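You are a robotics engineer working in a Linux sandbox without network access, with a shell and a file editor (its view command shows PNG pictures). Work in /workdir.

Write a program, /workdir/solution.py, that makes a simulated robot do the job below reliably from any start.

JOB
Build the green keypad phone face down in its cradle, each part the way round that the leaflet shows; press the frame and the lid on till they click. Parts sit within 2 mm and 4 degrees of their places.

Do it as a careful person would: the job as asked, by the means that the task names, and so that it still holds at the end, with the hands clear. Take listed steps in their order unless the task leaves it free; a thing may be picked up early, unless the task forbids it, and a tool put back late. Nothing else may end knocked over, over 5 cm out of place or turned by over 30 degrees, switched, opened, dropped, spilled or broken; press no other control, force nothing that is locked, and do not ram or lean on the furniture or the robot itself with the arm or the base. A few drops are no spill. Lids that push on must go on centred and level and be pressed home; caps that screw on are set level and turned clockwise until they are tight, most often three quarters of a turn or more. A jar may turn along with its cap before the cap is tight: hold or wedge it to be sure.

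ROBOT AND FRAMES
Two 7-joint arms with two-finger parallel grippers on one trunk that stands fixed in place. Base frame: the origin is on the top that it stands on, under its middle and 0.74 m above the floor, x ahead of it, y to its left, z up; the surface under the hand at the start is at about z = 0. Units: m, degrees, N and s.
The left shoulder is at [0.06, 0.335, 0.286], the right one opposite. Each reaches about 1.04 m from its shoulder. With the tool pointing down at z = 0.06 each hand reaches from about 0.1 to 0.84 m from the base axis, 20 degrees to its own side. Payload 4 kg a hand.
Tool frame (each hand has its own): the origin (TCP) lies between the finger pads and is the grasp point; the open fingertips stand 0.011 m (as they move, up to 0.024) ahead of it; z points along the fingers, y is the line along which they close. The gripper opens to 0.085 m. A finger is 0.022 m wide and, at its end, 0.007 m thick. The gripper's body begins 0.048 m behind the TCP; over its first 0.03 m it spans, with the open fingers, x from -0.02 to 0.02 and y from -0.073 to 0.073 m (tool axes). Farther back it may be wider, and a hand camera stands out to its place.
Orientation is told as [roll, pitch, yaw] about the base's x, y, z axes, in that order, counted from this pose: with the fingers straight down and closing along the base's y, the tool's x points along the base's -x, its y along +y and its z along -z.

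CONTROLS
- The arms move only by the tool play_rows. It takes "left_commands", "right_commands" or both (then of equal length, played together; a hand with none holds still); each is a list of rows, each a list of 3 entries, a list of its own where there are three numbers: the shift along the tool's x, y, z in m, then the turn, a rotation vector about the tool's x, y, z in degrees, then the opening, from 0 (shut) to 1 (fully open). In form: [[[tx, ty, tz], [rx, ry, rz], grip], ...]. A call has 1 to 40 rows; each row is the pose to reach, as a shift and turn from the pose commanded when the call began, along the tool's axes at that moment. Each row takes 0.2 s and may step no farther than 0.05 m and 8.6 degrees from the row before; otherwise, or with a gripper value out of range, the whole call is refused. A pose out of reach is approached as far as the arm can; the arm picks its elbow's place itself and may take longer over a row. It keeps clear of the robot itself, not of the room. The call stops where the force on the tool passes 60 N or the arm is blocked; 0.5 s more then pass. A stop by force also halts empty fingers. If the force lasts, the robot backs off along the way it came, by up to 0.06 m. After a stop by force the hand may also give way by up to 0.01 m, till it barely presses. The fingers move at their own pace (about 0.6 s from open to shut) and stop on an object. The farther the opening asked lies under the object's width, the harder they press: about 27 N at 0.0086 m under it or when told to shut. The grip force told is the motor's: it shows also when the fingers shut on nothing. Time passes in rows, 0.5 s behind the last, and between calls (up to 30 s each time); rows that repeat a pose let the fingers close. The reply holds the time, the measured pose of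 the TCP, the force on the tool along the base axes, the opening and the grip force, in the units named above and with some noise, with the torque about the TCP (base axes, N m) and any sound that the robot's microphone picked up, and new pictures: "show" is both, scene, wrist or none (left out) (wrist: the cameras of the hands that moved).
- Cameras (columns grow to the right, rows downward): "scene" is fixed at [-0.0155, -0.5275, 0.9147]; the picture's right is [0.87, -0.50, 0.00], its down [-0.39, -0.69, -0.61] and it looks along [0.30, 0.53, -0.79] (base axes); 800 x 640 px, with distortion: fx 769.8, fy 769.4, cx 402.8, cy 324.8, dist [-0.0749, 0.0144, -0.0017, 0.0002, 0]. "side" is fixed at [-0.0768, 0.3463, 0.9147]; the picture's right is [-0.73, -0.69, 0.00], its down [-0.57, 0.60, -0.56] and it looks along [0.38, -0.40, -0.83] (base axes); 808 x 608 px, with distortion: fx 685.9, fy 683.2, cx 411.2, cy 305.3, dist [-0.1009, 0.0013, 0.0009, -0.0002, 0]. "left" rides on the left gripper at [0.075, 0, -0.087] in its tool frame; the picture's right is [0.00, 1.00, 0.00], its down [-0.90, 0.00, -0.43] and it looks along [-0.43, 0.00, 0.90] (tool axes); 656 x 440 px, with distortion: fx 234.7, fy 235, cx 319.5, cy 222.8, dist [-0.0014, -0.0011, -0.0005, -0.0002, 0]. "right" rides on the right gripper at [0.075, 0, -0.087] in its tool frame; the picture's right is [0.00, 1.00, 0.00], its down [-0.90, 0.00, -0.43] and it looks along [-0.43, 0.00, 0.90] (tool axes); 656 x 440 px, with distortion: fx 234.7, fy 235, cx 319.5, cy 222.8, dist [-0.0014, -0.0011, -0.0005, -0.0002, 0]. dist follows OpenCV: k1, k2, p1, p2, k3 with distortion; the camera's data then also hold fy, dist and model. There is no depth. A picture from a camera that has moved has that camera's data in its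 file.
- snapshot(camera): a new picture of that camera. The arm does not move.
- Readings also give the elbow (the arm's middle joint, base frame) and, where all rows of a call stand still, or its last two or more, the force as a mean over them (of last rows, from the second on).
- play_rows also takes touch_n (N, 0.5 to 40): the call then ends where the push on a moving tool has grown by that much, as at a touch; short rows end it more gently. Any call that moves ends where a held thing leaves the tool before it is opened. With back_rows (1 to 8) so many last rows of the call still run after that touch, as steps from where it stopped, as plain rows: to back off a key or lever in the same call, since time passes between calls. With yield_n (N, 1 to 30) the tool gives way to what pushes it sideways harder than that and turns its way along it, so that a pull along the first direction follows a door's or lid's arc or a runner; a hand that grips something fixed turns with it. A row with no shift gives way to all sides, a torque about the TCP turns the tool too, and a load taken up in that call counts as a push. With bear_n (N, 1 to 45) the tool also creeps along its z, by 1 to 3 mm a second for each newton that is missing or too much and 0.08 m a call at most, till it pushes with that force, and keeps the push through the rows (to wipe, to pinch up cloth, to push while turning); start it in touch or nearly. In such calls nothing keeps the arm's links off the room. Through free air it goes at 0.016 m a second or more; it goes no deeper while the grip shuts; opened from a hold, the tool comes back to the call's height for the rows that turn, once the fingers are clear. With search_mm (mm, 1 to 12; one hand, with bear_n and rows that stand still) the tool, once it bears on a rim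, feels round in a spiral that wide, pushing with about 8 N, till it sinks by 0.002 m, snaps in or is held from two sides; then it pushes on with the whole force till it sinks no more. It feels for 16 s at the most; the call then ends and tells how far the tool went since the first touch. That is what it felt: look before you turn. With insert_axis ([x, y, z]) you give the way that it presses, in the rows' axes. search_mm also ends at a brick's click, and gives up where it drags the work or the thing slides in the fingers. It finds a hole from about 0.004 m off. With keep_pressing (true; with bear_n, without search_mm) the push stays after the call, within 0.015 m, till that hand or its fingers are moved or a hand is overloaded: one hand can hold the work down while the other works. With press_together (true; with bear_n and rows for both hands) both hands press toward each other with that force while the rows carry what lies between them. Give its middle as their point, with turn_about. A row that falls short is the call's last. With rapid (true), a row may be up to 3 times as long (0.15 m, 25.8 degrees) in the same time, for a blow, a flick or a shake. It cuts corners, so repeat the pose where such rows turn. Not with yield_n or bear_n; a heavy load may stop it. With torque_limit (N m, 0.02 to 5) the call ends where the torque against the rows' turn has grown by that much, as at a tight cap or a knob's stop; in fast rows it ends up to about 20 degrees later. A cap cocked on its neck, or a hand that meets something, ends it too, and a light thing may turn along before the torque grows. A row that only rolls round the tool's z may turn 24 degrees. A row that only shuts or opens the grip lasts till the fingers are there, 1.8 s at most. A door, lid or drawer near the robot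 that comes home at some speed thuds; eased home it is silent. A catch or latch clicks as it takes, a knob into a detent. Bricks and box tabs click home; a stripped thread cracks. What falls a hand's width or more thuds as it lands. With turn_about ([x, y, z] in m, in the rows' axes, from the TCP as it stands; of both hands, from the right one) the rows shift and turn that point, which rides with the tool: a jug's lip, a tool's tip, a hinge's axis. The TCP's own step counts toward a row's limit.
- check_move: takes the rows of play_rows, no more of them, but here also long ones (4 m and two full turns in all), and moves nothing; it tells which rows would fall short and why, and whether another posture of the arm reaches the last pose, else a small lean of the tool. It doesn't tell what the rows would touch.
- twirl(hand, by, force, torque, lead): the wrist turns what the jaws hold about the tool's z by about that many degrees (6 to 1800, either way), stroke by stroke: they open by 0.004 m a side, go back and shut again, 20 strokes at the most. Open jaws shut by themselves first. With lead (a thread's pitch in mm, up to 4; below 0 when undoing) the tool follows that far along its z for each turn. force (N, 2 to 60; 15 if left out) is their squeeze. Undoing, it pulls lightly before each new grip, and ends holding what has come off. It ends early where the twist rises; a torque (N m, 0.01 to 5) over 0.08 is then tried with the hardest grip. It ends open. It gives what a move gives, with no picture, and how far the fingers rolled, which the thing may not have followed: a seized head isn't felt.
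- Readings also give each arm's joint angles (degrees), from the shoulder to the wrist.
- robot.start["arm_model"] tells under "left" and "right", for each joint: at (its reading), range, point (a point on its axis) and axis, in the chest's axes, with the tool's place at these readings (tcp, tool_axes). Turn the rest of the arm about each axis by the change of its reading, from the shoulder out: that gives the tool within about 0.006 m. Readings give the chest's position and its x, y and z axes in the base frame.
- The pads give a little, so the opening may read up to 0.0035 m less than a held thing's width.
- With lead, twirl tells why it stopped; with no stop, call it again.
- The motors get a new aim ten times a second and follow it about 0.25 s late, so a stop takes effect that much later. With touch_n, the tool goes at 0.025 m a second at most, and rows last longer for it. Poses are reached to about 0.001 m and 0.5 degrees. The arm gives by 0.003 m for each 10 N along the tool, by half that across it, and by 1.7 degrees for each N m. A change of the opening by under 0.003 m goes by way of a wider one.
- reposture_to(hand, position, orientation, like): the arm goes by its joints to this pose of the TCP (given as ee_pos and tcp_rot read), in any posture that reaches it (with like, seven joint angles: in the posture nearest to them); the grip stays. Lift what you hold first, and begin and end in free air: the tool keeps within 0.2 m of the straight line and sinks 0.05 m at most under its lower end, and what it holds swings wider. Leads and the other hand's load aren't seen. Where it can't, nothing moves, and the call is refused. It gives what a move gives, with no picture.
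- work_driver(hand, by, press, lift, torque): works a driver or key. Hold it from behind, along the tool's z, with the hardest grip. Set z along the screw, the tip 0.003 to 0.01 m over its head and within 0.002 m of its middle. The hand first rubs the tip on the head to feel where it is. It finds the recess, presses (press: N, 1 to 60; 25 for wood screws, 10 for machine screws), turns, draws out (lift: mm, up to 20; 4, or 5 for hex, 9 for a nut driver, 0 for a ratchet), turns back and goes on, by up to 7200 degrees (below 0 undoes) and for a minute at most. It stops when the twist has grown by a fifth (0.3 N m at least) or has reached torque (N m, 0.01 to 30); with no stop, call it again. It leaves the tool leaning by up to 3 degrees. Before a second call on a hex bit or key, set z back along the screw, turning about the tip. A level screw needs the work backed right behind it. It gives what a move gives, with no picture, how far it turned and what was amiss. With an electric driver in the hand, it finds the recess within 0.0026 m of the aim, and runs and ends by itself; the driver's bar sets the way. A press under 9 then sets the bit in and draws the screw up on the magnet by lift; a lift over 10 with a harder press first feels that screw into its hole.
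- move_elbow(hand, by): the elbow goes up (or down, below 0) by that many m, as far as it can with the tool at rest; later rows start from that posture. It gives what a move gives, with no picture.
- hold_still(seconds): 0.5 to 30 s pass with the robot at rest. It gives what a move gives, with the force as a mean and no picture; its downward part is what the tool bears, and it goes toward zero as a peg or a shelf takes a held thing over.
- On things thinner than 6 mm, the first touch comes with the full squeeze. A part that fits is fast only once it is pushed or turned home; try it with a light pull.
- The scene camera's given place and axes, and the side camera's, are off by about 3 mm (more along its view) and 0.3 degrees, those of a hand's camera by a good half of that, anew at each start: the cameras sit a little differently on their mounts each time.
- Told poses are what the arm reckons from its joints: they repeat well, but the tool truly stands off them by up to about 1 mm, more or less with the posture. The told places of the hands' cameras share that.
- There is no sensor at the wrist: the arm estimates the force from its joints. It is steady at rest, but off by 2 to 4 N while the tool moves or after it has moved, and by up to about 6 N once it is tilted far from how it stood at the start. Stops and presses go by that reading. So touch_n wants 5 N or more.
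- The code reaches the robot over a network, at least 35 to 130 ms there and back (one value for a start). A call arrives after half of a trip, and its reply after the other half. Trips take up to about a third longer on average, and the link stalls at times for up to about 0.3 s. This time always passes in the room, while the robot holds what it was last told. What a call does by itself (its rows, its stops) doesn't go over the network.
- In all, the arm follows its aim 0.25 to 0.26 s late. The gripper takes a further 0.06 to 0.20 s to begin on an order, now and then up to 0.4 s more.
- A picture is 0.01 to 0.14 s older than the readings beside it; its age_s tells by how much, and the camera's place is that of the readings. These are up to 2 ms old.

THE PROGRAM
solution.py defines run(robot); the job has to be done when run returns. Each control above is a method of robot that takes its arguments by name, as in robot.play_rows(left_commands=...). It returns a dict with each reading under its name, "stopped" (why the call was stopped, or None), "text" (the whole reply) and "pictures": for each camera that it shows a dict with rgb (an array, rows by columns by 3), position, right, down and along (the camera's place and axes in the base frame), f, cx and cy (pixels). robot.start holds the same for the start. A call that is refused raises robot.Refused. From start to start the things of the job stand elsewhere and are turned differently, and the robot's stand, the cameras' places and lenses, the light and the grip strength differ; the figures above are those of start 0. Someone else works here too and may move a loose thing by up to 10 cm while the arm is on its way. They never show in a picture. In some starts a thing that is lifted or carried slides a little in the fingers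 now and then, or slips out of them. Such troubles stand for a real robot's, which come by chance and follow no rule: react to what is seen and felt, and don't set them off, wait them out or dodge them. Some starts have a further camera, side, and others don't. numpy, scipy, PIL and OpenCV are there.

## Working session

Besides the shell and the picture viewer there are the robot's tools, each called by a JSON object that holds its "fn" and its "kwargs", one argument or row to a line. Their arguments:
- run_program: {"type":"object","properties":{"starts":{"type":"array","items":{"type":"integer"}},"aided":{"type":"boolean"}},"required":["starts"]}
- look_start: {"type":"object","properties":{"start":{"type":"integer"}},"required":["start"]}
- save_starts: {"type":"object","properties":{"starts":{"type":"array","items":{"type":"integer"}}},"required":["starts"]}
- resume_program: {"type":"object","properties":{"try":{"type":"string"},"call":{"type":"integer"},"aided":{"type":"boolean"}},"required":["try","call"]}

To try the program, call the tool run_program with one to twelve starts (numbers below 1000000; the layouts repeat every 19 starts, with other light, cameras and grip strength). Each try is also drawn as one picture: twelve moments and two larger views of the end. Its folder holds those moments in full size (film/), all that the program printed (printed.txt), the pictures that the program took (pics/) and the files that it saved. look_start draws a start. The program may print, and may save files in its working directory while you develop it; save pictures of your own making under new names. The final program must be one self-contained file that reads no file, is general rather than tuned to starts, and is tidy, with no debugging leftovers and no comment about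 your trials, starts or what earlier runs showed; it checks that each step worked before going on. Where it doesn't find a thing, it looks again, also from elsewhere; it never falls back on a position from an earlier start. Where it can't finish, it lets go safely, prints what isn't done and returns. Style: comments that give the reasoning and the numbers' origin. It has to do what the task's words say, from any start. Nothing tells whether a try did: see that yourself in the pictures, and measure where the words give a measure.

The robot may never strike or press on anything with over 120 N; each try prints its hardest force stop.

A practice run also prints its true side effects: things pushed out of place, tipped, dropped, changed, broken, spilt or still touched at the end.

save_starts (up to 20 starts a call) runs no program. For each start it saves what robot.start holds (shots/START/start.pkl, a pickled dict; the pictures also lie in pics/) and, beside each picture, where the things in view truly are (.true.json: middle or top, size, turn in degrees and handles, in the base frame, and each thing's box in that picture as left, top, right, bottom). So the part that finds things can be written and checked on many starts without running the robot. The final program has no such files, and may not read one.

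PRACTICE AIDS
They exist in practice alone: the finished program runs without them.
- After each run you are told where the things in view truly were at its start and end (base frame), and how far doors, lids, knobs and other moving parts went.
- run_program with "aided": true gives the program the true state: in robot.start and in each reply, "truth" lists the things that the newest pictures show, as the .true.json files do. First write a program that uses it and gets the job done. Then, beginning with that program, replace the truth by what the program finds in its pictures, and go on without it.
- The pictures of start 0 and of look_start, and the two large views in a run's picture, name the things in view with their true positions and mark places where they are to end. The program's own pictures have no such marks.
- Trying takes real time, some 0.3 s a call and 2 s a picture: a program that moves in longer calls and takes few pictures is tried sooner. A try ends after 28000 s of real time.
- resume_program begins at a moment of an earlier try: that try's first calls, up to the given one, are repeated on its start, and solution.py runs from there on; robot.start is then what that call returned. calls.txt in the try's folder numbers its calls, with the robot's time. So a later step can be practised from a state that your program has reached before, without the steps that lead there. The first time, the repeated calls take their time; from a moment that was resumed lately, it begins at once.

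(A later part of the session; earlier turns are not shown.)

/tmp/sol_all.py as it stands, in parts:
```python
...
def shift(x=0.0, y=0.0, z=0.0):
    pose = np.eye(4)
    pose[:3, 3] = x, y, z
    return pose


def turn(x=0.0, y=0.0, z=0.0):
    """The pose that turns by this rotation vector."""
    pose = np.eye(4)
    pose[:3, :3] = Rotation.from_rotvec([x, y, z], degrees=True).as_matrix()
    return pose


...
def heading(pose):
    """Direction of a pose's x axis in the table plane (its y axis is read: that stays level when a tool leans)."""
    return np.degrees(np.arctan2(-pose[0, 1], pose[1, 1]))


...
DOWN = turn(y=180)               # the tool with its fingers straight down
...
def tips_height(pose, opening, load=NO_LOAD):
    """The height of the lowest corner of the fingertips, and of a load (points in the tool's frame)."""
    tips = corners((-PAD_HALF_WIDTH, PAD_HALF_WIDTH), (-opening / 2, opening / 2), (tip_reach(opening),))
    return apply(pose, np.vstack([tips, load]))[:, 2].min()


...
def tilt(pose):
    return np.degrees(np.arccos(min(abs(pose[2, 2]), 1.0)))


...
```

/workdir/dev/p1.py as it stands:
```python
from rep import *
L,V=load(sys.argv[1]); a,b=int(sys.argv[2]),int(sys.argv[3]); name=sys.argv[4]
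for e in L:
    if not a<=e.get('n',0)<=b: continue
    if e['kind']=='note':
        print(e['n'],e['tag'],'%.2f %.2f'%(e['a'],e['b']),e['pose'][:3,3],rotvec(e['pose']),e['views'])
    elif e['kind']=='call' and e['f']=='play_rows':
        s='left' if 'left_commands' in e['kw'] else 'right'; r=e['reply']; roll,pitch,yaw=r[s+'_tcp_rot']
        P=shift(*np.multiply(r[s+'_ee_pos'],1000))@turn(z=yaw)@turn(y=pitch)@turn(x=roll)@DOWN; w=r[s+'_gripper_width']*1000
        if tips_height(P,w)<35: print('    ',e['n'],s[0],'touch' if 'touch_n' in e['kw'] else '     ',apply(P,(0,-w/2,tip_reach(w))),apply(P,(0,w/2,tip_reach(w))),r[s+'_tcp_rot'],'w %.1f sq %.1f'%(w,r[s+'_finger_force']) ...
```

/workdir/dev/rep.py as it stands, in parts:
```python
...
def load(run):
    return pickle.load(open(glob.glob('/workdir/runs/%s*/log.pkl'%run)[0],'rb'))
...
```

```bash
cd /workdir/dev; python p1.py 050_start710 300 330 'earpiece' | grep -v survey | cut -c1-190; echo;  python p1.py 050_start710 425 577 'earpiece' | grep -v survey | cut -c1-190
```

```text
304 measure 0.62 0.32 [346.6 -56.9 0.5] [-0.0 0.0 142.5] [66, 67]
304 measure 0.40 0.00 [252.7 6.6 28.0] [0.0 0.0 67.5] [67]
     306 r       [266.5 -72.3 34.0] [326.8 -132.5 34.2] [0.1, 0.2, -134.9] w 85.2 sq 0.2 [0.1, -1.1, 1.4] ([0.349, -0.05, 0.002], 137.0, 180, [0.0, 0.003])
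307 outline 18.00 9.00 [349.8 -49.7 0.0] [-0.0 -0.0 -135.0] [68]
     317 l       [358.6 -62.5 33.7] [339.5 -43.7 33.6] [-0.3, 52.1, 45.3] w 26.8 sq 0.1 [-1.0, -0.7, 1.8] ([0.349, -0.05, 0.002], 137.0, 180, [0.0, 0.003])
     318 l       [358.8 -62.3 34.1] [339.7 -43.5 34.0] [-0.3, 52.0, 45.2] w 26.8 sq 0.1 [-1.1, -0.9, 1.3] ([0.349, -0.05, 0.002], 137.0, 180, [0.0, 0.003])
     319 l       [355.5 -63.6 33.9] [336.6 -44.7 33.8] [-0.4, 52.0, 44.7] w 26.8 sq 0.1 [-0.4, -0.5, 0.5] ([0.349, -0.05, 0.002], 137.0, 180, [0.0, 0.003])
     320 l touch [356.0 -63.8 8.7] [337.1 -44.9 8.6] [-0.3, 52.0, 44.8] w 26.8 sq 0.5 [-0.6, -1.4, 2.8] ([0.349, -0.05, 0.002], 137.0, 180, [0.0, 0.003])
     321 l       [354.3 -62.4 8.7] [338.2 -46.3 8.6] [-0.2, 52.0, 44.8] w 22.8 sq 0.1 [-0.9, -1.1, 2.7] ([0.349, -0.05, 0.002], 137.0, 180, [0.0, 0.003])
     322 l       [352.8 -61.0 8.7] [339.6 -47.7 8.6] [-0.2, 52.0, 44.8] w 18.7 sq 0.1 [-0.7, -1.3, 2.6] ([0.35, -0.051, 0.002], 137.0, 180, [0.0, 0.003])
     323 l       [352.6 -60.7 8.7] [339.9 -47.9 8.6] [-0.1, 52.0, 44.8] w 18.0 sq 10.6 [-0.6, -1.5, 2.0] ([0.35, -0.051, 0.002], 136.0, 180, [0.0, 0.003])
323 grabbed 18.00 10.60 [349.8 -49.7 0.0] [0.0 0.0 45.0] []
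326 trouble 0.00 0.00 [327.5 23.0 63.0] [67.2 -164.4 0.7] []

431 measure 0.59 0.33 [378.7 -7.6 9.6] [0.1 -0.0 178.4] [91, 92]
431 measure 0.42 0.00 [296.1 -27.1 0.0] [0.0 0.0 149.1] [92]
434 outline 16.80 5.20 [374.7 -20.2 0.0] [-0.0 -0.0 -105.9] [93]
     436 l       [313.4 -80.1 33.1] [395.5 -103.2 33.4] [0.2, 0.3, -105.7] w 85.2 sq 0.0 [0.6, -0.9, 1.3] ([0.375, -0.021, 0.005], 165.0, 90, [0.0, 0.009])
437 outline 18.00 5.20 [375.4 -19.5 0.0] [0.0 0.0 74.1] [94]
     439 l       [364.9 -10.8 32.6] [389.6 -17.7 32.7] [0.3, 40.2, -105.5] w 25.6 sq 0.1 [-0.2, -0.6, 1.2] ([0.375, -0.021, 0.005], 165.0, 90, [0.0, 0.009])
     440 l touch [365.0 -11.9 12.6] [389.6 -18.8 12.6] [0.2, 40.1, -105.6] w 25.6 sq 0.1 [-0.5, -2.3, 2.7] ([0.375, -0.021, 0.005], 165.0, 90, [0.0, 0.009])
     441 l       [365.5 -11.5 13.0] [387.4 -17.7 13.1] [0.2, 40.0, -105.6] w 22.8 sq 0.2 [-0.2, -2.5, 2.6] ([0.375, -0.021, 0.005], 165.0, 90, [0.0, 0.009])
     442 l       [368.3 -11.6 12.7] [386.3 -16.7 12.8] [0.2, 40.1, -105.5] w 18.7 sq 0.1 [-0.1, -1.3, 3.3] ([0.375, -0.021, 0.005], 165.0, 90, [0.0, 0.009])
     443 l       [370.6 -12.2 12.2] [383.3 -15.7 12.2] [0.0, 40.2, -105.6] w 13.2 sq 0.0 [0.0, -0.6, 1.5] ([0.377, -0.017, 0.005], 167.0, 65, [0.0, 0.009])
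     444 l       [371.7 -12.7 12.3] [382.8 -15.8 12.3] [0.1, 40.1, -105.6] w 11.5 sq 0.0 [-0.2, -0.5, 1.4] ([0.377, -0.017, 0.005], 167.0, 65, [0.0, 0.009])
     445 l       [373.6 -13.3 12.4] [380.9 -15.3 12.4] [0.1, 40.1, -105.6] w 7.6 sq 0.0 [-0.2, -0.6, 1.4] ([0.377, -0.017, 0.005], 167.0, 65, [0.0, 0.009])
     446 l       [374.6 -13.6 12.4] [380.0 -15.1 12.4] [0.1, 40.1, -105.6] w 5.6 sq 0.0 [-0.3, -0.6, 1.4] ([0.377, -0.017, 0.005], 167.0, 65, [0.0, 0.009])
     447 l       [377.2 -14.4 12.5] [377.2 -14.4 12.5] [0.1, 40.1, -105.6] w 0.0 sq 32.2 [-0.3, -0.6, 1.4] ([0.377, -0.017, 0.005], 167.0, 65, [0.0, 0.009])
447 grabbed 0.00 32.20 [375.4 -19.5 0.0] [0.0 0.0 74.1] []
447 trouble 0.00 0.00 [373.0 -29.4 31.0] [-119.4 -90.6 -43.7] []
     448 l       [374.4 -13.5 12.4] [380.1 -15.1 12.4] [0.1, 40.1, -105.6] w 6.0 sq 0.1 [-0.2, -0.7, 1.4] ([0.377, -0.017, 0.005], 167.0, 65, [0.0, 0.009])
456 measure 0.32 0.57 [376.5 -16.8 0.6] [0.0 0.0 -9.9] [95, 96]
456 measure 0.09 0.60 [376.3 -17.2 1.9] [0.0 0.0 -12.8] [96]
462 measure 0.51 0.35 [374.6 -19.0 4.7] [0.0 -0.0 -20.5] [97, 98]
462 measure 0.39 0.26 [370.9 -16.4 12.0] [-0.0 -0.0 21.3] [98]
465 outline 20.26 8.76 [377.3 -15.8 0.0] [0.0 0.0 89.0] [99]
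     469 l       [376.9 -25.1 18.3] [376.9 -25.1 18.3] [0.0, 0.3, -90.2] w 0.0 sq 30.8 [-0.1, -0.8, 0.5] ([0.377, -0.017, 0.005], 167.0, 65, [0.0, 0.009])
     470 l touch [377.2 -25.6 8.7] [377.2 -25.6 8.7] [0.0, 0.3, -90.2] w 0.0 sq 30.0 [0.7, 0.2, 2.5] ([0.377, -0.017, 0.005], 167.0, 65, [0.0, 0.009])
     471 l       [377.1 -40.0 3.9] [377.1 -40.0 3.9] [0.0, 0.3, -90.3] w 0.0 sq 30.5 [0.4, 0.1, 0.8] ([0.382, -0.023, 0.002], -167.0, 180, [0.0, 0.003])
471 dragged 15.00 0.00 [377.3 -30.8 0.0] [0.0 0.0 89.0] []
478 measure 0.62 0.36 [391.1 -12.9 -3.2] [-0.0 -0.0 3.7] [100, 101]
478 measure 0.42 0.00 [311.2 -47.2 8.0] [0.0 0.0 6.5] [101]
     480 l       [333.1 -106.0 34.9] [418.3 -107.2 34.7] [-0.1, 0.1, -90.8] w 85.2 sq 0.1 [0.5, -0.2, 1.4] ([0.382, -0.023, 0.002], -167.0, 180, [0.0, 0.003])
481 outline 18.00 9.00 [381.9 -21.9 0.0] [0.0 0.0 -76.0] [102]
     483 l       [338.2 -95.9 35.0] [423.4 -97.1 34.8] [-0.1, 0.0, -90.8] w 85.2 sq 0.1 [0.4, -1.4, 1.8] ([0.382, -0.023, 0.002], -167.0, 180, [0.0, 0.003])
484 outline 18.00 9.00 [382.3 -21.3 0.0] [0.0 0.0 104.0] [103]
     486 l       [377.4 -29.7 19.1] [377.4 -29.7 19.1] [0.1, -0.1, -119.7] w 0.0 sq 28.3 [-0.2, -1.3, 1.1] ([0.382, -0.023, 0.002], -167.0, 180, [0.0, 0.003])
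     487 l touch [377.5 -30.6 2.8] [377.5 -30.6 2.8] [0.1, 0.0, -119.6] w 0.0 sq 30.1 [-0.7, 0.0, 2.5] ([0.382, -0.023, 0.002], -167.0, 180, [0.0, 0.003])
     488 l       [360.5 -60.5 2.6] [360.5 -60.5 2.6] [0.2, 0.1, -119.7] w 0.0 sq 30.1 [1.0, 2.3, 5.9] ([0.366, -0.053, 0.002], -166.0, 180, [0.0, 0.003])
488 dragged 35.00 0.00 [364.8 -51.6 0.0] [0.0 0.0 104.0] []
498 measure 0.61 0.00 [373.5 -34.3 24.0] [0.0 0.0 126.5] [104, 105]
498 measure 0.37 0.00 [418.1 -22.4 12.0] [0.0 0.0 149.0] [105]
     500 l       [388.3 30.9 34.2] [305.9 10.5 34.2] [0.0, 0.0, 103.9] w 84.8 sq 0.3 [-0.2, -1.2, 0.6] ([0.366, -0.053, 0.002], -166.0, 180, [0.0, 0.003])
501 outline 18.00 9.00 [365.5 -52.5 0.0] [0.0 0.0 -76.0] [106]
     503 l       [380.2 -55.1 34.7] [354.5 -61.4 34.7] [0.2, 52.0, 103.9] w 26.4 sq 0.1 [0.2, 0.2, 2.5] ([0.366, -0.053, 0.002], -166.0, 180, [0.0, 0.003])
     504 l touch [379.5 -55.5 8.8] [353.9 -61.8 8.9] [0.3, 51.9, 104.0] w 26.4 sq 0.1 [0.7, 0.4, 2.7] ([0.366, -0.053, 0.002], -166.0, 180, [0.0, 0.003])
     505 l       [377.6 -56.2 8.9] [355.9 -61.5 9.0] [0.3, 51.9, 103.9] w 22.3 sq 0.1 [0.8, -0.1, 2.1] ([0.366, -0.053, 0.002], -166.0, 180, [0.0, 0.003])
     506 l       [376.3 -56.5 8.8] [357.3 -61.2 8.9] [0.2, 51.9, 103.9] w 19.6 sq 0.5 [0.7, -0.2, 1.5] ([0.366, -0.053, 0.002], -166.0, 180, [0.0, 0.003])
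     507 l       [375.5 -56.7 8.9] [358.0 -61.0 8.9] [0.2, 51.9, 103.9] w 18.0 sq 14.8 [0.8, -0.4, 1.3] ([0.365, -0.053, 0.002], -167.0, 180, [0.0, 0.003])
507 grabbed 18.00 14.80 [365.5 -52.5 0.0] [0.0 0.0 104.0] []
     513 l       [362.3 -50.3 21.2] [349.5 -37.7 21.1] [-0.5, -37.9, 45.5] w 18.0 sq 14.8 [-0.2, -0.5, 2.2] ([0.361, -0.039, 0.028], 135.0, 90, [0.023, 0.032])
     514 l touch [362.7 -50.6 6.8] [349.9 -37.9 6.7] [-0.4, -38.0, 45.5] w 18.0 sq 15.3 [-0.1, -0.3, 2.1] ([0.361, -0.04, 0.013], 135.0, 90, [0.009, 0.018])
     515 l       [362.6 -50.3 7.0] [349.8 -37.6 6.9] [-0.3, -38.0, 45.4] w 18.0 sq 15.0 [-0.1, 0.0, 1.4] ([0.361, -0.04, 0.014], 135.0, 90, [0.009, 0.018])
     516 l       [364.0 -52.2 7.9] [348.1 -36.5 7.7] [-0.4, -38.0, 45.4] w 22.3 sq 0.0 [0.0, -0.1, 1.2] ([0.361, -0.04, 0.005], 135.0, 90, [0.0, 0.009])
517 turned 1.00 0.00 [350.2 -49.3 0.0] [0.0 0.0 45.0] []
524 measure 0.62 0.27 [357.5 -41.9 4.6] [0.0 -0.0 129.5] [107, 108]
524 measure 0.40 0.00 [252.2 7.1 28.0] [0.0 0.0 67.5] [108]
     526 l       [266.9 -72.2 33.7] [327.0 -132.6 33.4] [-0.2, -0.1, -135.2] w 85.2 sq 0.0 [0.5, -0.1, 1.3] ([0.361, -0.04, 0.005], 135.0, 90, [0.0, 0.009])
527 outline 18.00 4.80 [361.9 -38.2 0.0] [-0.0 -0.0 -135.0] [109]
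     529 l       [278.3 -60.4 34.4] [338.4 -120.8 34.1] [-0.2, -0.2, -135.2] w 85.2 sq 0.1 [0.9, 0.1, 1.8] ([0.361, -0.04, 0.005], 135.0, 90, [0.0, 0.009])
530 outline 17.60 4.00 [361.9 -38.5 0.0] [0.0 0.0 45.0] [110]
     533 l       [367.3 -50.5 34.1] [349.0 -32.1 34.2] [0.3, 52.3, 45.1] w 26.0 sq 0.1 [-1.1, -1.1, 0.4] ([0.361, -0.04, 0.005], 135.0, 90, [0.0, 0.009])
     534 l touch [367.9 -50.7 8.7] [349.6 -32.3 8.8] [0.3, 52.2, 45.1] w 26.0 sq 0.1 [0.2, -1.4, 2.8] ([0.361, -0.04, 0.005], 135.0, 90, [0.0, 0.009])
     535 l       [366.4 -49.4 8.7] [350.9 -33.8 8.7] [0.3, 52.2, 45.1] w 22.1 sq 0.1 [0.0, -1.8, 2.4] ([0.361, -0.04, 0.005], 135.0, 90, [0.0, 0.009])
     536 l       [365.2 -48.3 8.7] [352.0 -35.1 8.7] [0.2, 52.2, 45.0] w 18.7 sq 0.1 [0.0, -1.6, 2.1] ([0.361, -0.04, 0.005], 135.0, 90, [0.0, 0.009])
     537 l       [365.0 -48.1 8.7] [352.3 -35.3 8.7] [0.2, 52.2, 45.0] w 18.0 sq 14.4 [-0.1, -1.6, 1.8] ([0.361, -0.04, 0.005], 135.0, 90, [0.0, 0.009])
537 grabbed 18.00 14.40 [361.9 -38.5 0.0] [0.0 0.0 45.0] []
     542 l       [360.4 -51.2 22.0] [347.7 -38.5 22.0] [0.0, -38.3, 45.0] w 18.0 sq 14.2 [0.4, -1.4, 2.5] ([0.357, -0.043, 0.025], 135.0, 1, [0.023, 0.027])
     543 l touch [360.4 -51.5 6.5] [347.7 -38.8 6.5] [0.0, -38.3, 45.0] w 18.0 sq 14.5 [0.1, -0.6, 2.9] ([0.357, -0.043, 0.01], 135.0, 1, [0.008, 0.012])
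     544 l       [360.7 -51.2 7.6] [348.0 -38.5 7.6] [0.0, -38.3, 45.1] w 18.0 sq 14.3 [0.1, -0.7, 2.3] ([0.357, -0.043, 0.011], 135.0, 1, [0.009, 0.012])
     545 l       [362.2 -52.7 7.9] [346.4 -36.9 7.9] [0.0, -38.3, 45.1] w 22.3 sq 0.0 [-0.1, -0.6, 1.9] ([0.355, -0.045, 0.002], 135.0, 0, [0.0, 0.003])
546 turned 1.00 0.00 [350.2 -49.3 0.0] [0.0 0.0 45.0] []
553 measure 0.36 1.00 [355.0 -43.8 -0.8] [0.1 0.1 134.9] [111, 112]
560 measure 0.09 0.99 [353.9 -44.2 -0.6] [0.1 0.1 134.4] [113, 114]
     563 l       [347.5 -49.8 6.7] [359.8 -37.6 6.7] [-0.2, 0.2, -45.5] w 17.3 sq 0.0 [0.5, 0.1, 1.3] ([0.355, -0.045, 0.002], 135.0, 0, [0.0, 0.003])
564 last 0.00 1.00 [353.9 -44.2 -0.5] [0.0 0.1 134.9] [115]
     565 l       [347.5 -49.8 6.7] [359.8 -37.6 6.6] [-0.3, 0.2, -45.0] w 17.3 sq 0.1 [0.7, -0.2, 1.4] ([0.355, -0.045, 0.002], 135.0, 0, [0.0, 0.003])
     566 l touch [347.5 -50.7 -0.2] [359.7 -38.5 -0.2] [-0.2, 0.2, -45.0] w 17.3 sq 0.2 [0.1, 0.0, 1.6] ([0.355, -0.045, 0.002], 135.0, 0, [0.0, 0.003])
566 ground 0.26 0.00 [353.9 -44.2 -0.5] [0.0 0.1 134.9] []
     567 l       [350.1 -48.1 -0.2] [357.2 -41.1 -0.2] [-0.2, 0.2, -45.0] w 10.0 sq 0.1 [0.6, 0.2, 1.1] ([0.355, -0.045, 0.002], 135.0, 0, [0.0, 0.003])
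     568 l       [350.4 -47.8 -0.2] [356.7 -41.5 -0.2] [-0.3, 0.1, -45.1] w 8.9 sq 27.4 [0.3, -0.1, 0.7] ([0.355, -0.046, 0.002], 135.0, 0, [0.0, 0.003])
568 closed 8.90 27.40 [353.8 -44.1 -0.3] [-0.0 0.1 135.2] []
570 held 0.00 1.00 [353.4 -44.2 39.3] [0.4 0.2 135.0] [116]
573 trouble 0.00 0.00 [400.3 22.4 62.5] [156.8 87.3 0.5] []
```

```bash
cd /workdir/dev; python - <<'E'
from rep import *
L,V=load('050_start717')
prev=None
for e in L:
    if e['kind']=='veto' and 326<=e['n']<=333: print(e['n'],'veto',e['text'][:300])
    if e['kind']=='call' and 326<=e['n']<=333:
        r=e['reply']; s='left'; roll,pitch,yaw=r[s+'_tcp_rot']
        P=shift(*np.multiply(r[s+'_ee_pos'],1000))@turn(z=yaw)@turn(y=pitch)@turn(x=roll)@DOWN
        print(e['n'],e['f'],r['t'],P[:3,3],r[s+'_tcp_rot'],r['stopped'],r['left_joint angles'],r['left_force'],r.get('heard'),e['truth'].get('earpiece'))
        if prev is not None and 'left_commands' in e['kw']:
            for t,rv,g in e['kw']['left_commands']:
                Q=prev@shift(*np.multiply(t,1000))@turn(*rv); print('       ',Q[:3,3],'hd %.0f tilt %.0f tips %.0f'%(heading(Q),tilt(Q),tips_height(Q,g*85)))
        prev=P
E
```

```text
327 play_rows 402.4 [450.9 84.5 44.6] [0.1, -0.3, -90.5] None [51.4, 43.0, 29.9, 103.8, -31.2, 41.4, -93.8] [1.2, 2.1, 0.5] None ([0.454, 0.158, 0.002], 0.0, 180, [0.0, 0.003])
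329 veto left hand would fall short: row 28, 29, 30, 31 (row 28: joint 6, 7 at its end (1 is at the shoulder); short by 0.01 m and 3.0 degrees; another posture of the arm reaches the last pose)
331 play_rows 407.3 [329.9 30.2 62.5] [0.4, 0.1, 168.0] None [49.8, 33.4, 3.0, 113.9, -3.6, 32.5, -32.2] [-0.2, 1.6, 0.5] None ([0.454, 0.158, 0.002], 0.0, 180, [0.0, 0.003])
        [450.9 84.6 61.5] hd -90 tilt 0 tips 38
        [420.3 67.3 61.5] hd -90 tilt 0 tips 38
        [389.6 52.6 61.6] hd -90 tilt 0 tips 38
        [359.0 40.6 61.6] hd -90 tilt 0 tips 38
        [328.6 31.0 61.6] hd -90 tilt 0 tips 38
        [328.6 31.0 61.6] hd -98 tilt 0 tips 38
        [328.6 31.0 61.6] hd -106 tilt 0 tips 38
        [328.6 31.0 61.6] hd -114 tilt 0 tips 38
        [328.6 31.0 61.6] hd -122 tilt 0 tips 38
        [328.6 31.0 61.6] hd -130 tilt 0 tips 38
        [328.6 31.0 61.6] hd -137 tilt 0 tips 38
        [328.6 31.0 61.6] hd -145 tilt 0 tips 38
        [328.6 31.0 61.6] hd -153 tilt 0 tips 38
        [328.6 31.0 61.6] hd -161 tilt 0 tips 38
        [328.6 31.0 61.6] hd -169 tilt 0 tips 38
        [328.6 31.0 61.6] hd -177 tilt 0 tips 38
        [328.6 31.0 61.6] hd 176 tilt 0 tips 38
        [328.6 31.0 61.6] hd 168 tilt 0 tips 38
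332 play_rows 411.5 [453.4 173.6 48.7] [-0.4, 52.4, 89.6] None [-50.6, 75.4, -61.4, 113.4, 18.4, 26.6, 87.2] [0.1, 1.0, 1.2] None ([0.442, 0.21, 0.002], 0.0, 180, [0.0, 0.003])
        [329.9 30.2 62.5] hd 160 tilt 0 tips 38
        [329.9 30.2 62.5] hd 152 tilt 0 tips 38
        [329.9 30.2 62.5] hd 145 tilt 0 tips 38
        [329.9 30.2 62.5] hd 137 tilt 0 tips 38
        [329.9 30.2 62.5] hd 129 tilt 0 tips 38
        [329.9 30.2 62.5] hd 121 tilt 0 tips 38
        [329.9 30.2 62.5] hd 113 tilt 0 tips 38
        [329.9 30.2 62.5] hd 105 tilt 0 tips 38
        [329.9 30.2 62.5] hd 98 tilt 0 tips 39
        [329.9 30.2 62.5] hd 90 tilt 0 tips 39
        [372.0 34.3 62.4] hd 90 tilt 8 tips 37
        [406.9 44.7 62.3] hd 90 tilt 15 tips 36
        [434.0 61.2 62.1] hd 90 tilt 23 tips 36
        [452.5 82.9 61.9] hd 90 tilt 30 tips 36
        [462.2 109.3 61.6] hd 90 tilt 38 tips 36
        [462.8 139.5 61.3] hd 90 tilt 45 tips 37
        [454.3 172.7 61.0] hd 90 tilt 52 tips 38
        [454.3 172.6 48.5] hd 90 tilt 52 tips 25
333 play_rows 416.3 [454.3 173.2 23.2] [-0.2, 52.3, 89.6] stopped in row 21 (left hand): the force on the tool changed by as much as was asked; the commanded pose now lies on the row's line, as far along as the tool got [-49.8, 78.2, -59.2, 112.5, 20.0, 25.3, 88.4] [0.2, 1.8, 1.8] None ([0.442, 0.212, 0.002], 0.0, 180, [0.0, 0.003])
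        [453.4 173.6 47.3] hd 90 tilt 52 tips 24
        [453.4 173.6 45.8] hd 90 tilt 52 tips 22
        [453.4 173.6 44.4] hd 90 tilt 52 tips 21
        [453.4 173.6 43.0] hd 90 tilt 52 tips 20
        [453.4 173.6 41.6] hd 90 tilt 52 tips 18
        [453.4 173.5 40.1] hd 90 tilt 52 tips 17
        [453.4 173.5 38.7] hd 90 tilt 52 tips 15
        [453.4 173.5 37.3] hd 90 tilt 52 tips 14
        [453.5 173.5 35.8] hd 90 tilt 52 tips 12
        [453.5 173.5 34.4] hd 90 tilt 52 tips 11
        [453.5 173.5 33.0] hd 90 tilt 52 tips 10
        [453.5 173.5 31.6] hd 90 tilt 52 tips 8
        [453.5 173.5 30.1] hd 90 tilt 52 tips 7
        [453.5 173.5 28.7] hd 90 tilt 52 tips 5
        [453.5 173.5 27.3] hd 90 tilt 52 tips 4
        [453.5 173.4 25.8] hd 90 tilt 52 tips 2
        [453.5 173.4 24.4] hd 90 tilt 52 tips 1
        [453.5 173.4 23.0] hd 90 tilt 52 tips -0
        [453.5 173.4 21.6] hd 90 tilt 52 tips -2
        [453.5 173.4 20.1] hd 90 tilt 52 tips -3
        [453.5 173.4 18.7] hd 90 tilt 52 tips -5
```

```bash
cd /workdir; ls; wc -l src/*; cat mk.sh
```

```text
dev
mk.sh
out
pics
runs
shots
solution.py
src
src_v1
src_v2
src_v3
src_v4
src_v5
start0
   65 src/10_head.py
  169 src/20_models.py
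  317 src/30_vision.py
  308 src/40_arm.py
  890 src/50_task.py
 1749 total
#!/bin/sh
cd /workdir
if [ "$1" = final ]; then
  cat src/*.py | python -c "
import sys,re
s=sys.stdin.read()
s=s.replace('''    def note(self, *args):\n        pass\n\n''','')
s=re.sub(r'^ *self\.note\(.*\n','',s,flags=re.M)
open('solution.py','w').write(s)"
else cat src/*.py dev/hook.py > solution.py; fi
python -c "import ast;ast.parse(open('solution.py').read())"; wc -l solution.py
```

```bash
cd /workdir; cat src/50_task.py | sed -n 1,420p
```

```text
# ------------------------------------------------------------------ the leaflet's steps

# A handle is a place midway between two opposite walls, at the height for the fingertips, with its y across them.
# depth: how much of the walls' height the pads then cover; cost: how much worse it is than the part's best handle.
Handle = collections.namedtuple("Handle", "place width depth cost")
# base: what the part sits in; seat: where, in the base's frame; rim: how far the guides round the seat stand over it;
# symmetry: the turn after which it looks and fits the same (0: round); pad: a flat spot (u, z) to press on.
Step = collections.namedtuple("Step", "part base seat rim handles symmetry pad")
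# turned: by how much the part's frame is turned within its symmetry; hold: the tool in that frame;
# opening: of the fingers on their way down.
Grip = collections.namedtuple("Grip", "arm turned handle hold opening")


def walls(width, tips, top, spots, turned=0, middle=0.0):
    """Handles at these spots along two walls, which face across the part or, turned by 90 degrees, along it."""
    return [Handle(shift(middle, 0, tips) @ turn(z=turned) @ shift(spot), width, top - tips, abs(spot) / 2 + turned / 6)
            for spot in spots]


def sides(part, tips, top=None):
    """Handles on a part's own walls. All but the first are for a part that has fallen beside or onto something."""
    spots = (0, 7, -7) if part.small else (0, 12, -12) if part.length < 60 else (0, 16, -16, 32, -32, 48, -48)
    handles = walls(part.width, tips, top or part.body.top, spots)
    if part.length < 60:
        handles += walls(part.length, tips, part.body.top, spots, 90)
    return handles


SHELL_WALL = 4.5   # its height; only the posts at the corners stand higher
WINDOW = (21.6, 0, 1.5)   # the middle of the shell's window, the largest flat spot between its guides
# The logic board is only 1.7 mm thick, so it is taken by the metal can on its back.
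BY_THE_CAN = walls(25.8, 2.2, 5, [0], 0, 10.15) + walls(23.9, 2.2, 5, [0], 90, 10.15)

# Each seat is the middle of the play (about 0.5 mm each way) that the part has in its guides.
STEPS = [
    Step(SHELL, CRADLE, shift(), 4.0, sides(SHELL, 0.3, SHELL_WALL), 360, (22, 1.5)),
    Step(EARPIECE, SHELL, shift(55, 0, 1.5) @ turn(z=90), 3.0, sides(EARPIECE, 0.3), 180, (0, 3)),
    Step(DISPLAY, SHELL, shift(21.5, 0, 1.5), 3.0, sides(DISPLAY, 0.3), 360, (0, 3)),
    Step(KEYPAD, SHELL, shift(-29.9, 0, 1.5), 3.0, sides(KEYPAD, 0.3), 360, (0, 3)),
    Step(LOGIC_BOARD, SHELL, shift(-0.2, 0, 4.5), 4.0, BY_THE_CAN, 360, (10, 5)),
    Step(FRAME, SHELL, shift(0, 0, 4.5), 4.0, sides(FRAME, 2.0), 360, (-12, 7)),
    Step(MOTOR, FRAME, shift(26.1, -15, 7), 2.0, sides(MOTOR, 2.4), 180, (0, 6)),
    Step(CAMERA, FRAME, shift(49.8, 0, 7), 2.0, sides(CAMERA, 1.9), 90, (0, 6)),
    Step(LOUDSPEAKER, FRAME, shift(26, 8, 7), 2.0, sides(LOUDSPEAKER, 2.4), 0, (0, 6)),
    Step(BATTERY, FRAME, shift(-22.2, 0, 7), 3.0, sides(BATTERY, 2.0), 360, (0, 6)),
    Step(LID, FRAME, shift(0, 0, 7), 7.0, sides(LID, 3.0), 360, (0, 9))]
CLICKING = (FRAME, LID)

BOARD_LEVEL, CRADLE_LEVEL, STAND_LEVEL = 8.0, 12.0, 15.0   # of their tops, over the mat
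LEVELS = (0.0, BOARD_LEVEL, STAND_LEVEL, 22.0)             # where a part may come to lie; the last is the phone
LOOK_HEIGHT = 35.0    # over a grip, for the close pictures
FAIR_MISFIT, FAIR_SUPPORT = 0.4, 0.55   # a part in plain view has a misfit under 0.25 and a support over 0.65
FIRM = 12.0           # N of squeeze
# The farthest that the hand can lean each way, 25 mm clear of the mat. Together they make a quarter turn.
TURNING_LEANS = (52, -38)


def level(pose, z=None):
    """The pose laid flat, at its own height or another."""
    return shift(pose[0, 3], pose[1, 3], pose[2, 3] if z is None else z) @ turn(z=heading(pose))


def tilt(pose):
    return np.degrees(np.arccos(min(abs(pose[2, 2]), 1.0)))


def apart(a, b):
    """The distance between two poses in the table plane."""
    return norm(a[:2, 3] - b[:2, 3])


def holding(handle, lean, flip):
    """The tool in a part's frame, leaning about the line along which it closes, its camera to one end or the other."""
    tool = turn(y=lean) @ turn(z=flip) @ DOWN
    # A leaning pad touches the part in a triangle at its lower corner; the triangle's middle goes to the handle.
    lower, reach = -np.sign(round(tool[2, 0], 6)), tip_reach(handle.width)
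    inset = min(handle.depth / (3 * abs(np.tan(np.radians(lean))) + 1e-6), 4)   # the smallest walls end 5 mm off
    contact, corner = apply(tool, [(lower * (PAD_HALF_WIDTH - inset), 0, reach),
                                   (lower * PAD_HALF_WIDTH, 0, reach)])
    return handle.place @ shift(-contact[0], 0, -corner[2]) @ tool


def levelled(handle, pose, share):
    """The handle of a sloping part, rolled toward the level about its lower wall by this share of the slope."""
    slope = np.degrees(np.arcsin((pose @ handle.place)[2, 1]))
    lower = shift(y=-np.sign(slope) * handle.width / 2)
    return handle._replace(place=handle.place @ lower @ turn(x=-slope * share) @ np.linalg.inv(lower),
                           cost=handle.cost + abs(slope) * (0.5 + share))


def handles_at(step, pose):
    """The handles of a part at this pose. On a slope the fingers may need to stand more upright than the part."""
    return [levelled(handle, pose, share) for handle in step.handles
            for share in ((0, 0.5, 1) if tilt(pose) > 5 else (0,))]


def lifted(grip, pose, height):
    """The tool at this height over its grip on a part at this pose."""
    return shift(*(pose @ grip.handle.place)[:3, 2] * height) @ pose @ grip.hold


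def finger_points(opening):
    """Points on the fingers' ends and outsides in the tool's frame, with 1 mm to spare."""
    half, tip = opening / 2, tip_reach(opening)
    return np.array([(x, side * (half + out), tip - up) for x in (-12, -6, 0, 6, 12) for side in (1, -1)
                     for out, up in ((0, 0), (8, 0), (11, 8), (17, 18), (25, 30))])


def angles_for(step, span=360):
    span = min(span, step.symmetry)
    return np.arange(-span / 2, span / 2 + 0.1, 7.5 if step.part.small else 4)


def spread_for(step, u, v, z, lean, yaw):
    """A spread for fit. A small part's lean does not show in a picture, nor a round one's yaw."""
    lean = min(lean, 0.3) if step.part.small else lean
    return u, v, z, lean, lean, yaw if step.symmetry else 0.01


def covers(face, pose, points, margin=0):
    """Which points lie over or under the rectangle round a face of a thing at this pose."""
    local = apply(np.linalg.inv(pose), points)[..., :2]
    return ((face.outline.min(axis=0) - margin < local) & (local < face.outline.max(axis=0) + margin)).all(axis=-1)


def fingertips_on(point, angle):
    """The upright tool, with this heading, whose shut fingertips end at the point."""
    return shift(*point) @ turn(z=angle) @ DOWN @ shift(z=-tip_reach(0))


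# ------------------------------------------------------------------ the job

class Record:
    """What has happened so far with the part whose turn it is, so that no mistake is made twice."""

    def __init__(self, pose):
        self.last_seen = self.lost_at = pose     # where it last lay, and where the hand was when trouble came
        self.grip = None                         # the one last planned
        self.mistaken = []                       # spots where a close look did not show it
        self.failed = []                         # places of handles that did not hold
        self.unreached = []                      # grips that the arm could not get to
        self.misses = 0                          # how often the fingers closed past it
        self.drags = []                          # directions in which it has been dragged


class Job:
    def __init__(self, robot):
        self.room = Room()
        self.arms = {side: Arm(robot, side, self.room) for side in OUTWARD}
        self.arm = self.arms["right"]            # the one at work; the other is parked
        self.cradle = None                       # as last seen
        self.furniture = []                      # the boards and stands with their poses
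        self.built = {CRADLE: np.eye(4)}         # what is in place, in the cradle's frame
        self.lying = {}                          # the loose parts, as last seen
        self.clearing = None                     # an arm and a spot where it can turn a part over
        self.record = Record(np.eye(4))

    def use(self, arm):
        for other in self.arms.values():
            if other is not arm:
                other.park()
        self.arm = arm

    def seat(self, step):
        return self.cradle @ self.built[step.base] @ step.seat

    def things(self, but):
        """All known things with their poses, but for this one."""
        poses = {**self.lying, **{thing: self.cradle @ pose for thing, pose in self.built.items()}}
        return [(thing, pose) for thing, pose in poses.items() if thing is not but] + self.furniture

    def on_phone(self, pose):
        return covers(SHELL.body, self.cradle, pose[:3, 3])

    def note(self, *args):
        pass

    # ---- finding

    def survey(self, offset=0.0):
        """Pictures of the whole table, 130 mm apart so that each spot is clear of the fingers in one of them.
        Each hand is rolled toward the trunk to take in the space beside it."""
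        views = []
        for arm in sorted(self.arms.values(), key=lambda arm: arm is not self.arm):
            self.use(arm)
            outward, snapshots = OUTWARD[arm.side], []
            arm.opening = FULL_OPENING
            for y in {"left": (360, 230, 100), "right": (-480, -350, -220, -90)}[arm.side]:
                arm.travel(shift(340, y - offset * outward, 125) @ turn(y=10) @ turn(z=90 * outward) @ DOWN, height=100)
                snapshots.append(arm.snapshot())
            if arm.gain is None:
                arm.calibrate(snapshots)
            views += [View(*snapshot, arm.mount, arm.gain) for snapshot in snapshots]
        return views

    def sight_parts(self, views, steps):
        """Find the parts of these steps in a survey, face up on their stands, the frame and the lid near the mat."""
        taken = [(SHELL.body, self.cradle)]
        # Large parts first: they are the surer finds, and their details must not pass for small parts.
        for step in sorted(steps, key=lambda step: (step.part is LID, -step.part.length)):
            finds = self.search_table(views, step, [3.0 if step.part in CLICKING else STAND_LEVEL], taken)
            misfit, pose = min(finds, key=lambda find: find[0])
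            self.note("survey", step.part, [], pose, misfit, 0)
            if misfit < FAIR_MISFIT:
                self.lying[step.part] = pose
                taken.append((step.part.body, pose))

    def take_stock(self):
        """Find the cradle, the leaflet and the parts as they are laid out."""
        for offset in (0.0, 65.0, 30.0):
            try:
                views = self.survey(offset)
            except Trouble as trouble:
                self.recover(trouble)
                continue
            misfit, self.cradle = search(CRADLE, views, shift(300, 0, CRADLE_LEVEL), 240, np.arange(-180, 180, 4), 3.0)
            if misfit < FAIR_MISFIT:
                break
        else:
            raise Trouble("the cradle is not to be seen")
        self.room.leaflet_foot = find_leaflet(views, self.cradle)[1:]
        self.sight_parts(views, STEPS)
        boards = find_patches(views, "board", level(self.cradle, BOARD_LEVEL), 560, 2.0)
        self.furniture = [(block("board", short, long, BOARD_LEVEL, "board"), level(pose, 0))
                          for pose, short, long in boards if 150 < short < long < 280]
        # A stand is two thirds as large as its part, and ends 13 mm short of a long one's ends.
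        self.furniture += [(block("stand", max(part.length * 2 / 3, part.length - 26), part.width * 2 / 3,
                                  STAND_LEVEL - BOARD_LEVEL, "slate"), level(pose, BOARD_LEVEL))
                           for part, pose in self.lying.items() if part not in CLICKING]

    def allowing(self, taken=(), margin=0):
        """A test for where a part can be: before the leaflet, short of the neighbouring workplaces, not within the
        faces that are taken and not where it was looked for in vain."""
        def allowed(points):
            x, y = points[..., 0], points[..., 1]
            a, b = self.room.leaflet_foot
            free = (0 < x) & (x < a + b * y) & (-600 < y - self.cradle[1, 3]) & (y - self.cradle[1, 3] < 420)
            for face, pose in taken:
                free &= ~covers(face, pose, points, margin)
            for pose in self.record.mistaken:
                free &= np.hypot(x - pose[0, 3], y - pose[1, 3]) > 12
            return free
        return allowed

    def lookalikes(self, step, tumbled=False):
        """The faces in sight, with their poses, whose paint is like the one by which a small part is known."""
        order = list(self.built)
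        covered = order[1:order.index(step.base)]
        paint = "gold" if step.part is EARPIECE and not tumbled else step.part.body.paint
        return [(face, pose) for thing, pose in self.things(step.part) if step.part.small and thing not in covered
                for face in thing.faces if face.paint and alike(face.paint, paint)]

    def search_table(self, views, step, levels, taken):
        """The best misfit and pose of a part, face up, in each picture of a survey and at each level. A large
        part may lie across two pictures."""
        part = step.part
        areas = [([view], view.camera[1, 3], 260) for view in views] + [(views, -60, 480)] * (not part.small)
        return [search(part, some, shift(270, y, z), reach, angles_for(step), 1.25 if part.small else 2.5,
                       self.allowing(taken)) for some, y, reach in areas for z in levels]

    def seek(self, views, step):
        """The likeliest place in a survey for a part that has got lost, or None. It may lie on anything, a small
        one on any of its faces, and most likely near the way that it was carried."""
        part, start, end = step.part, self.record.last_seen, self.record.lost_at

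        def doubt(misfit, pose, lookalikes):   # what is seen at a slant may be 8 mm from where it seems to be
            detour = apart(start, pose) + apart(pose, end) - apart(start, end)
            return misfit + min(detour / 3000, 0.2) + 0.15 * (not self.allowing(lookalikes, 8)(pose[:3, 3]))

        lookalikes = self.lookalikes(step)
        finds = [(doubt(misfit, pose, lookalikes), pose)
                 for misfit, pose in self.search_table(views, step, LEVELS, lookalikes) if misfit < FAIR_MISFIT + 0.1]
        if part.small:
            lookalikes = self.lookalikes(step, tumbled=True)
            finds += [(doubt(0.15, pose, lookalikes), pose) for view in views
                      for pose, _, _ in find_tumbled(part, view, shift(270, view.camera[1, 3], 10), 260, 0.8, 6)
                      if self.allowing(lookalikes)(pose[:3, 3])]
        return min(finds, key=lambda find: find[0], default=(0, None))[1]

    def leads(self, step):
        """Places to look for a lost part: the three likeliest from each of three surveys, taken from other spots."""
        for offset in (0.0, 65.0, 30.0):
            views = self.survey(offset)
            self.sight_parts(views, [later for later in STEPS if later.part not in (step.part, *self.built)])
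            for _ in range(3):
                lead = self.seek(views, step)
                if lead is not None:
                    self.note("survey", step.part, [], lead, 0, 0)
                    yield lead
            if step.part is EARPIECE:   # from afar it does not stand out from the shell's dark window
                yield self.cradle @ shift(45 - offset / 2, 0, 1.5)

    def measure(self, step, views, guess, reach, span):
        """The pose of a part that lies face up in these close views, or None."""
        part = step.part
        allowed = self.allowing(self.lookalikes(step) if reach > 20 else ())
        if part is EARPIECE:   # even from close by, the frame's three contacts together pass for its gold
            allowed = self.allowing(self.lookalikes(step), 10)
        finds = sorted((search(part, views, level(guess, z), reach, angles_for(step, span),
                               0.7 if part.small else 1.5, allowed) for z in range(0, 32, 4)), key=lambda find: find[0])
        misfit, starts = finds[0][0], [pose for _, pose in finds[:3]]
        if not part.small:   # it may lean on something
            starts += [starts[0] @ turn(x, y) for x in (0, -14, 14) for y in (0, -6, 6) if x or y]
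        if part is EARPIECE:   # on dark ground the probes find its gold, but not its heading
            starts += [start @ turn(z=angle) for start in starts for angle in (90, 45, -45)]
        pose, support = best_fit(part.edges, views, starts, spread_for(step, 5, 5, 5, 4, 5), 4 if part.small else 8)
        self.note("measure", part, views, pose, misfit, support)
        strayed = part is EARPIECE and not allowed(pose[:3, 3])
        return pose if support > max(FAIR_SUPPORT, misfit + 0.36) and not strayed else None

    def sight_base(self, step, views, poses):
        """Renew the poses of the cradle and of the step's base from views that show the part at these poses.

        The arm's reckoning is off by a millimetre or two, differently in each posture; that drops out when seat and
        part are taken from the same pictures."""
        def clear_of(parts):
            things = [(part, self.cradle @ self.built[part]) for part in parts]
            return [view.without((step.part, pose), *things) for view, pose in zip(views, poses)]

        order = list(self.built)
        clear, known = clear_of(order[1:]), level(self.cradle, CRADLE_LEVEL)
        pose, support = fit(CRADLE.edges, clear, self.cradle, (4, 4, 2, 0.25, 0.25, 2), known, rough=7)
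        if support < 0.75:
            start = search(CRADLE, clear, known, 12, np.arange(-4, 5), 1.0)[1]
            pose, support = fit(CRADLE.edges, clear, start, (4, 4, 2, 0.25, 0.25, 2), known, rough=7)
        self.note("cradle", CRADLE, clear, pose, 0, support)
        if support < 0.6:
            raise Trouble("the cradle does not show clearly")
        self.cradle = pose
        if step.base is not CRADLE:   # the phone has some play in the cradle
            clear = clear_of(order[order.index(step.base) + 1:])
            pose, support = fit(step.base.edges, clear, self.cradle @ self.built[step.base],
                                (0.4, 0.4, 0.01, 0.01, 0.01, 0.3), rough=3)
            self.note("base", step.base, clear, pose, 0, support)
            if support > 0.7:
                self.built[step.base] = between(self.cradle, pose)

    # ---- picking

    def ground(self, part, points, margin=0):
        """How high the mat or anything known on it stands at each of these points, this part aside."""
        heights = np.zeros(len(points))
        for thing, pose in self.things(part):
            inside = covers(thing.body, pose, points, margin)
            if inside.any():
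                tops = np.full(len(points), float(thing.body.top))
                for face in thing.faces:
                    if face.top < thing.body.top:   # a hollow of the shell, whose guides stand 2.5 mm off the print
                        tops[covers(face, pose, points, 2.5 - margin)] = face.top
                depth = tops - apply(np.linalg.inv(pose), points)[:, 2]
                heights = np.maximum(heights, (points[:, 2] + depth) * inside)
        return heights

    def hindrance(self, part, tool, opening, margin=0):
        """How deep the fingers would reach into anything but this part."""
        points = apply(tool, finger_points(opening))
        return max(0.0, (self.ground(part, points, margin) - points[:, 2]).max())

    def plan(self, step, pose, goal):
        """The best grip that an arm can take at the part's pose and bring to the goal, or None. The costs count
        like degrees of lean."""
        options = []
        for turned, handle in [(turned, handle) for turned in np.arange(0, 360, step.symmetry or 30)
                               for handle in handles_at(step, pose @ turn(z=turned))]:
            start = pose @ turn(z=turned)
            place = start @ handle.place
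            failures = sum(apart(place, failed) < 4 and norm(np.cross(place[:3, 1], failed[:3, 1])) < 0.08
                           for failed in self.record.failed)
            cost = handle.cost + 25 * failures + abs(wrap(heading(start) - heading(goal))) / 4
            leans = [0] if step.part.small and norm(handle.place[:2, 3]) else range(-40, 41, 5)
            for arm, flip, lean in itertools.product(self.arms.values(), (180, 0), leans):
                # Upright fingers hold best, and the camera sees best from the upper side of a lean.
                awkward = abs(lean) * (2 if step.part.height < 6.5 else 1) + 15 * (lean * (flip - 90) > 0)
                options.append((cost + awkward + 3 * (flip == 0) + 4 * (arm is not self.arm),
                                arm, turned, handle, lean, flip))
        best, least = None, np.inf
        for cost, arm, turned, handle, lean, flip in sorted(options, key=lambda option: option[0]):
            if cost >= least:
                break
            start, hold = pose @ turn(z=turned), holding(handle, lean, flip)
            margin = min(self.room.margin(arm.side, shift(z=z) @ place @ hold)
                         for place in (start, goal) for z in (0, LOOK_HEIGHT))
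            cost += 3 * max(0, 12 - margin) + 20 * sum(grip.arm is arm and norm(rotvec(between(grip.hold, hold))) < 15
                                                       for grip in self.record.unreached)
            if margin <= 0 or cost >= least:
                continue
            # A millimetre of hindrance may be an error of the pictures; each further one costs pad on the walls.
            # Things may also stand 3 mm from where they seem to.
            extra, opening = min((extra + sum(price * max(0, self.hindrance(step.part, start @ hold, opening, near) - 1)
                                              for near, price in ((0, 9), (3, 3))), opening)
                                 for extra, opening in ((0, handle.width + 8), (5, handle.width + 4.5)))
            cost += extra
            if cost < least and margin < 40:   # far from all limits the way between the two is free as well
                first, last = (shift(z=LOOK_HEIGHT) @ place @ hold for place in (start, goal))
                twist = posture(arm.side, first, 20)[2]
                _, spare = next(self.room.routes(arm.side, first, last, twist, opening), (None, -np.inf))
                cost += 8 * max(0, 6 - spare)
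            if cost < least:
                best, least = Grip(arm, turned, handle, hold, opening), cost
        self.record.grip = best
        return best

    def cramp(self, step, pose, margin=0):
        """The hindrance to the fingers at the freest handle of a part at this pose."""
        return min(self.hindrance(step.part, pose @ holding(handle, 0, 0), handle.width + 4.5, margin)
                   for handle in handles_at(step, pose))

    def failures_at(self, part, pose):
        return sum(covers(part.body, pose, failed[:3, 3], 8) for failed in self.record.failed)

    def ways_out(self, step, pose):
        """The ways to drag a part: each as its cost, the shut fingers on the part's top, and the shift."""
        part, drags = step.part, self.record.drags
        rim, top = apply(pose, part.rim), apply(pose, (step.pad[0], 0, step.pad[1]))
        if self.on_phone(pose):   # guides are in the way there, except on the shell's window
            push = (apply(self.cradle, WINDOW) - top) * (1, 1, 0)
            if step.base is SHELL and step.part.small and 3 < norm(push) < 30:
                yield 0, fingertips_on(top + push * 7 / norm(push), np.degrees(np.arctan2(push[1], push[0]))), push
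```

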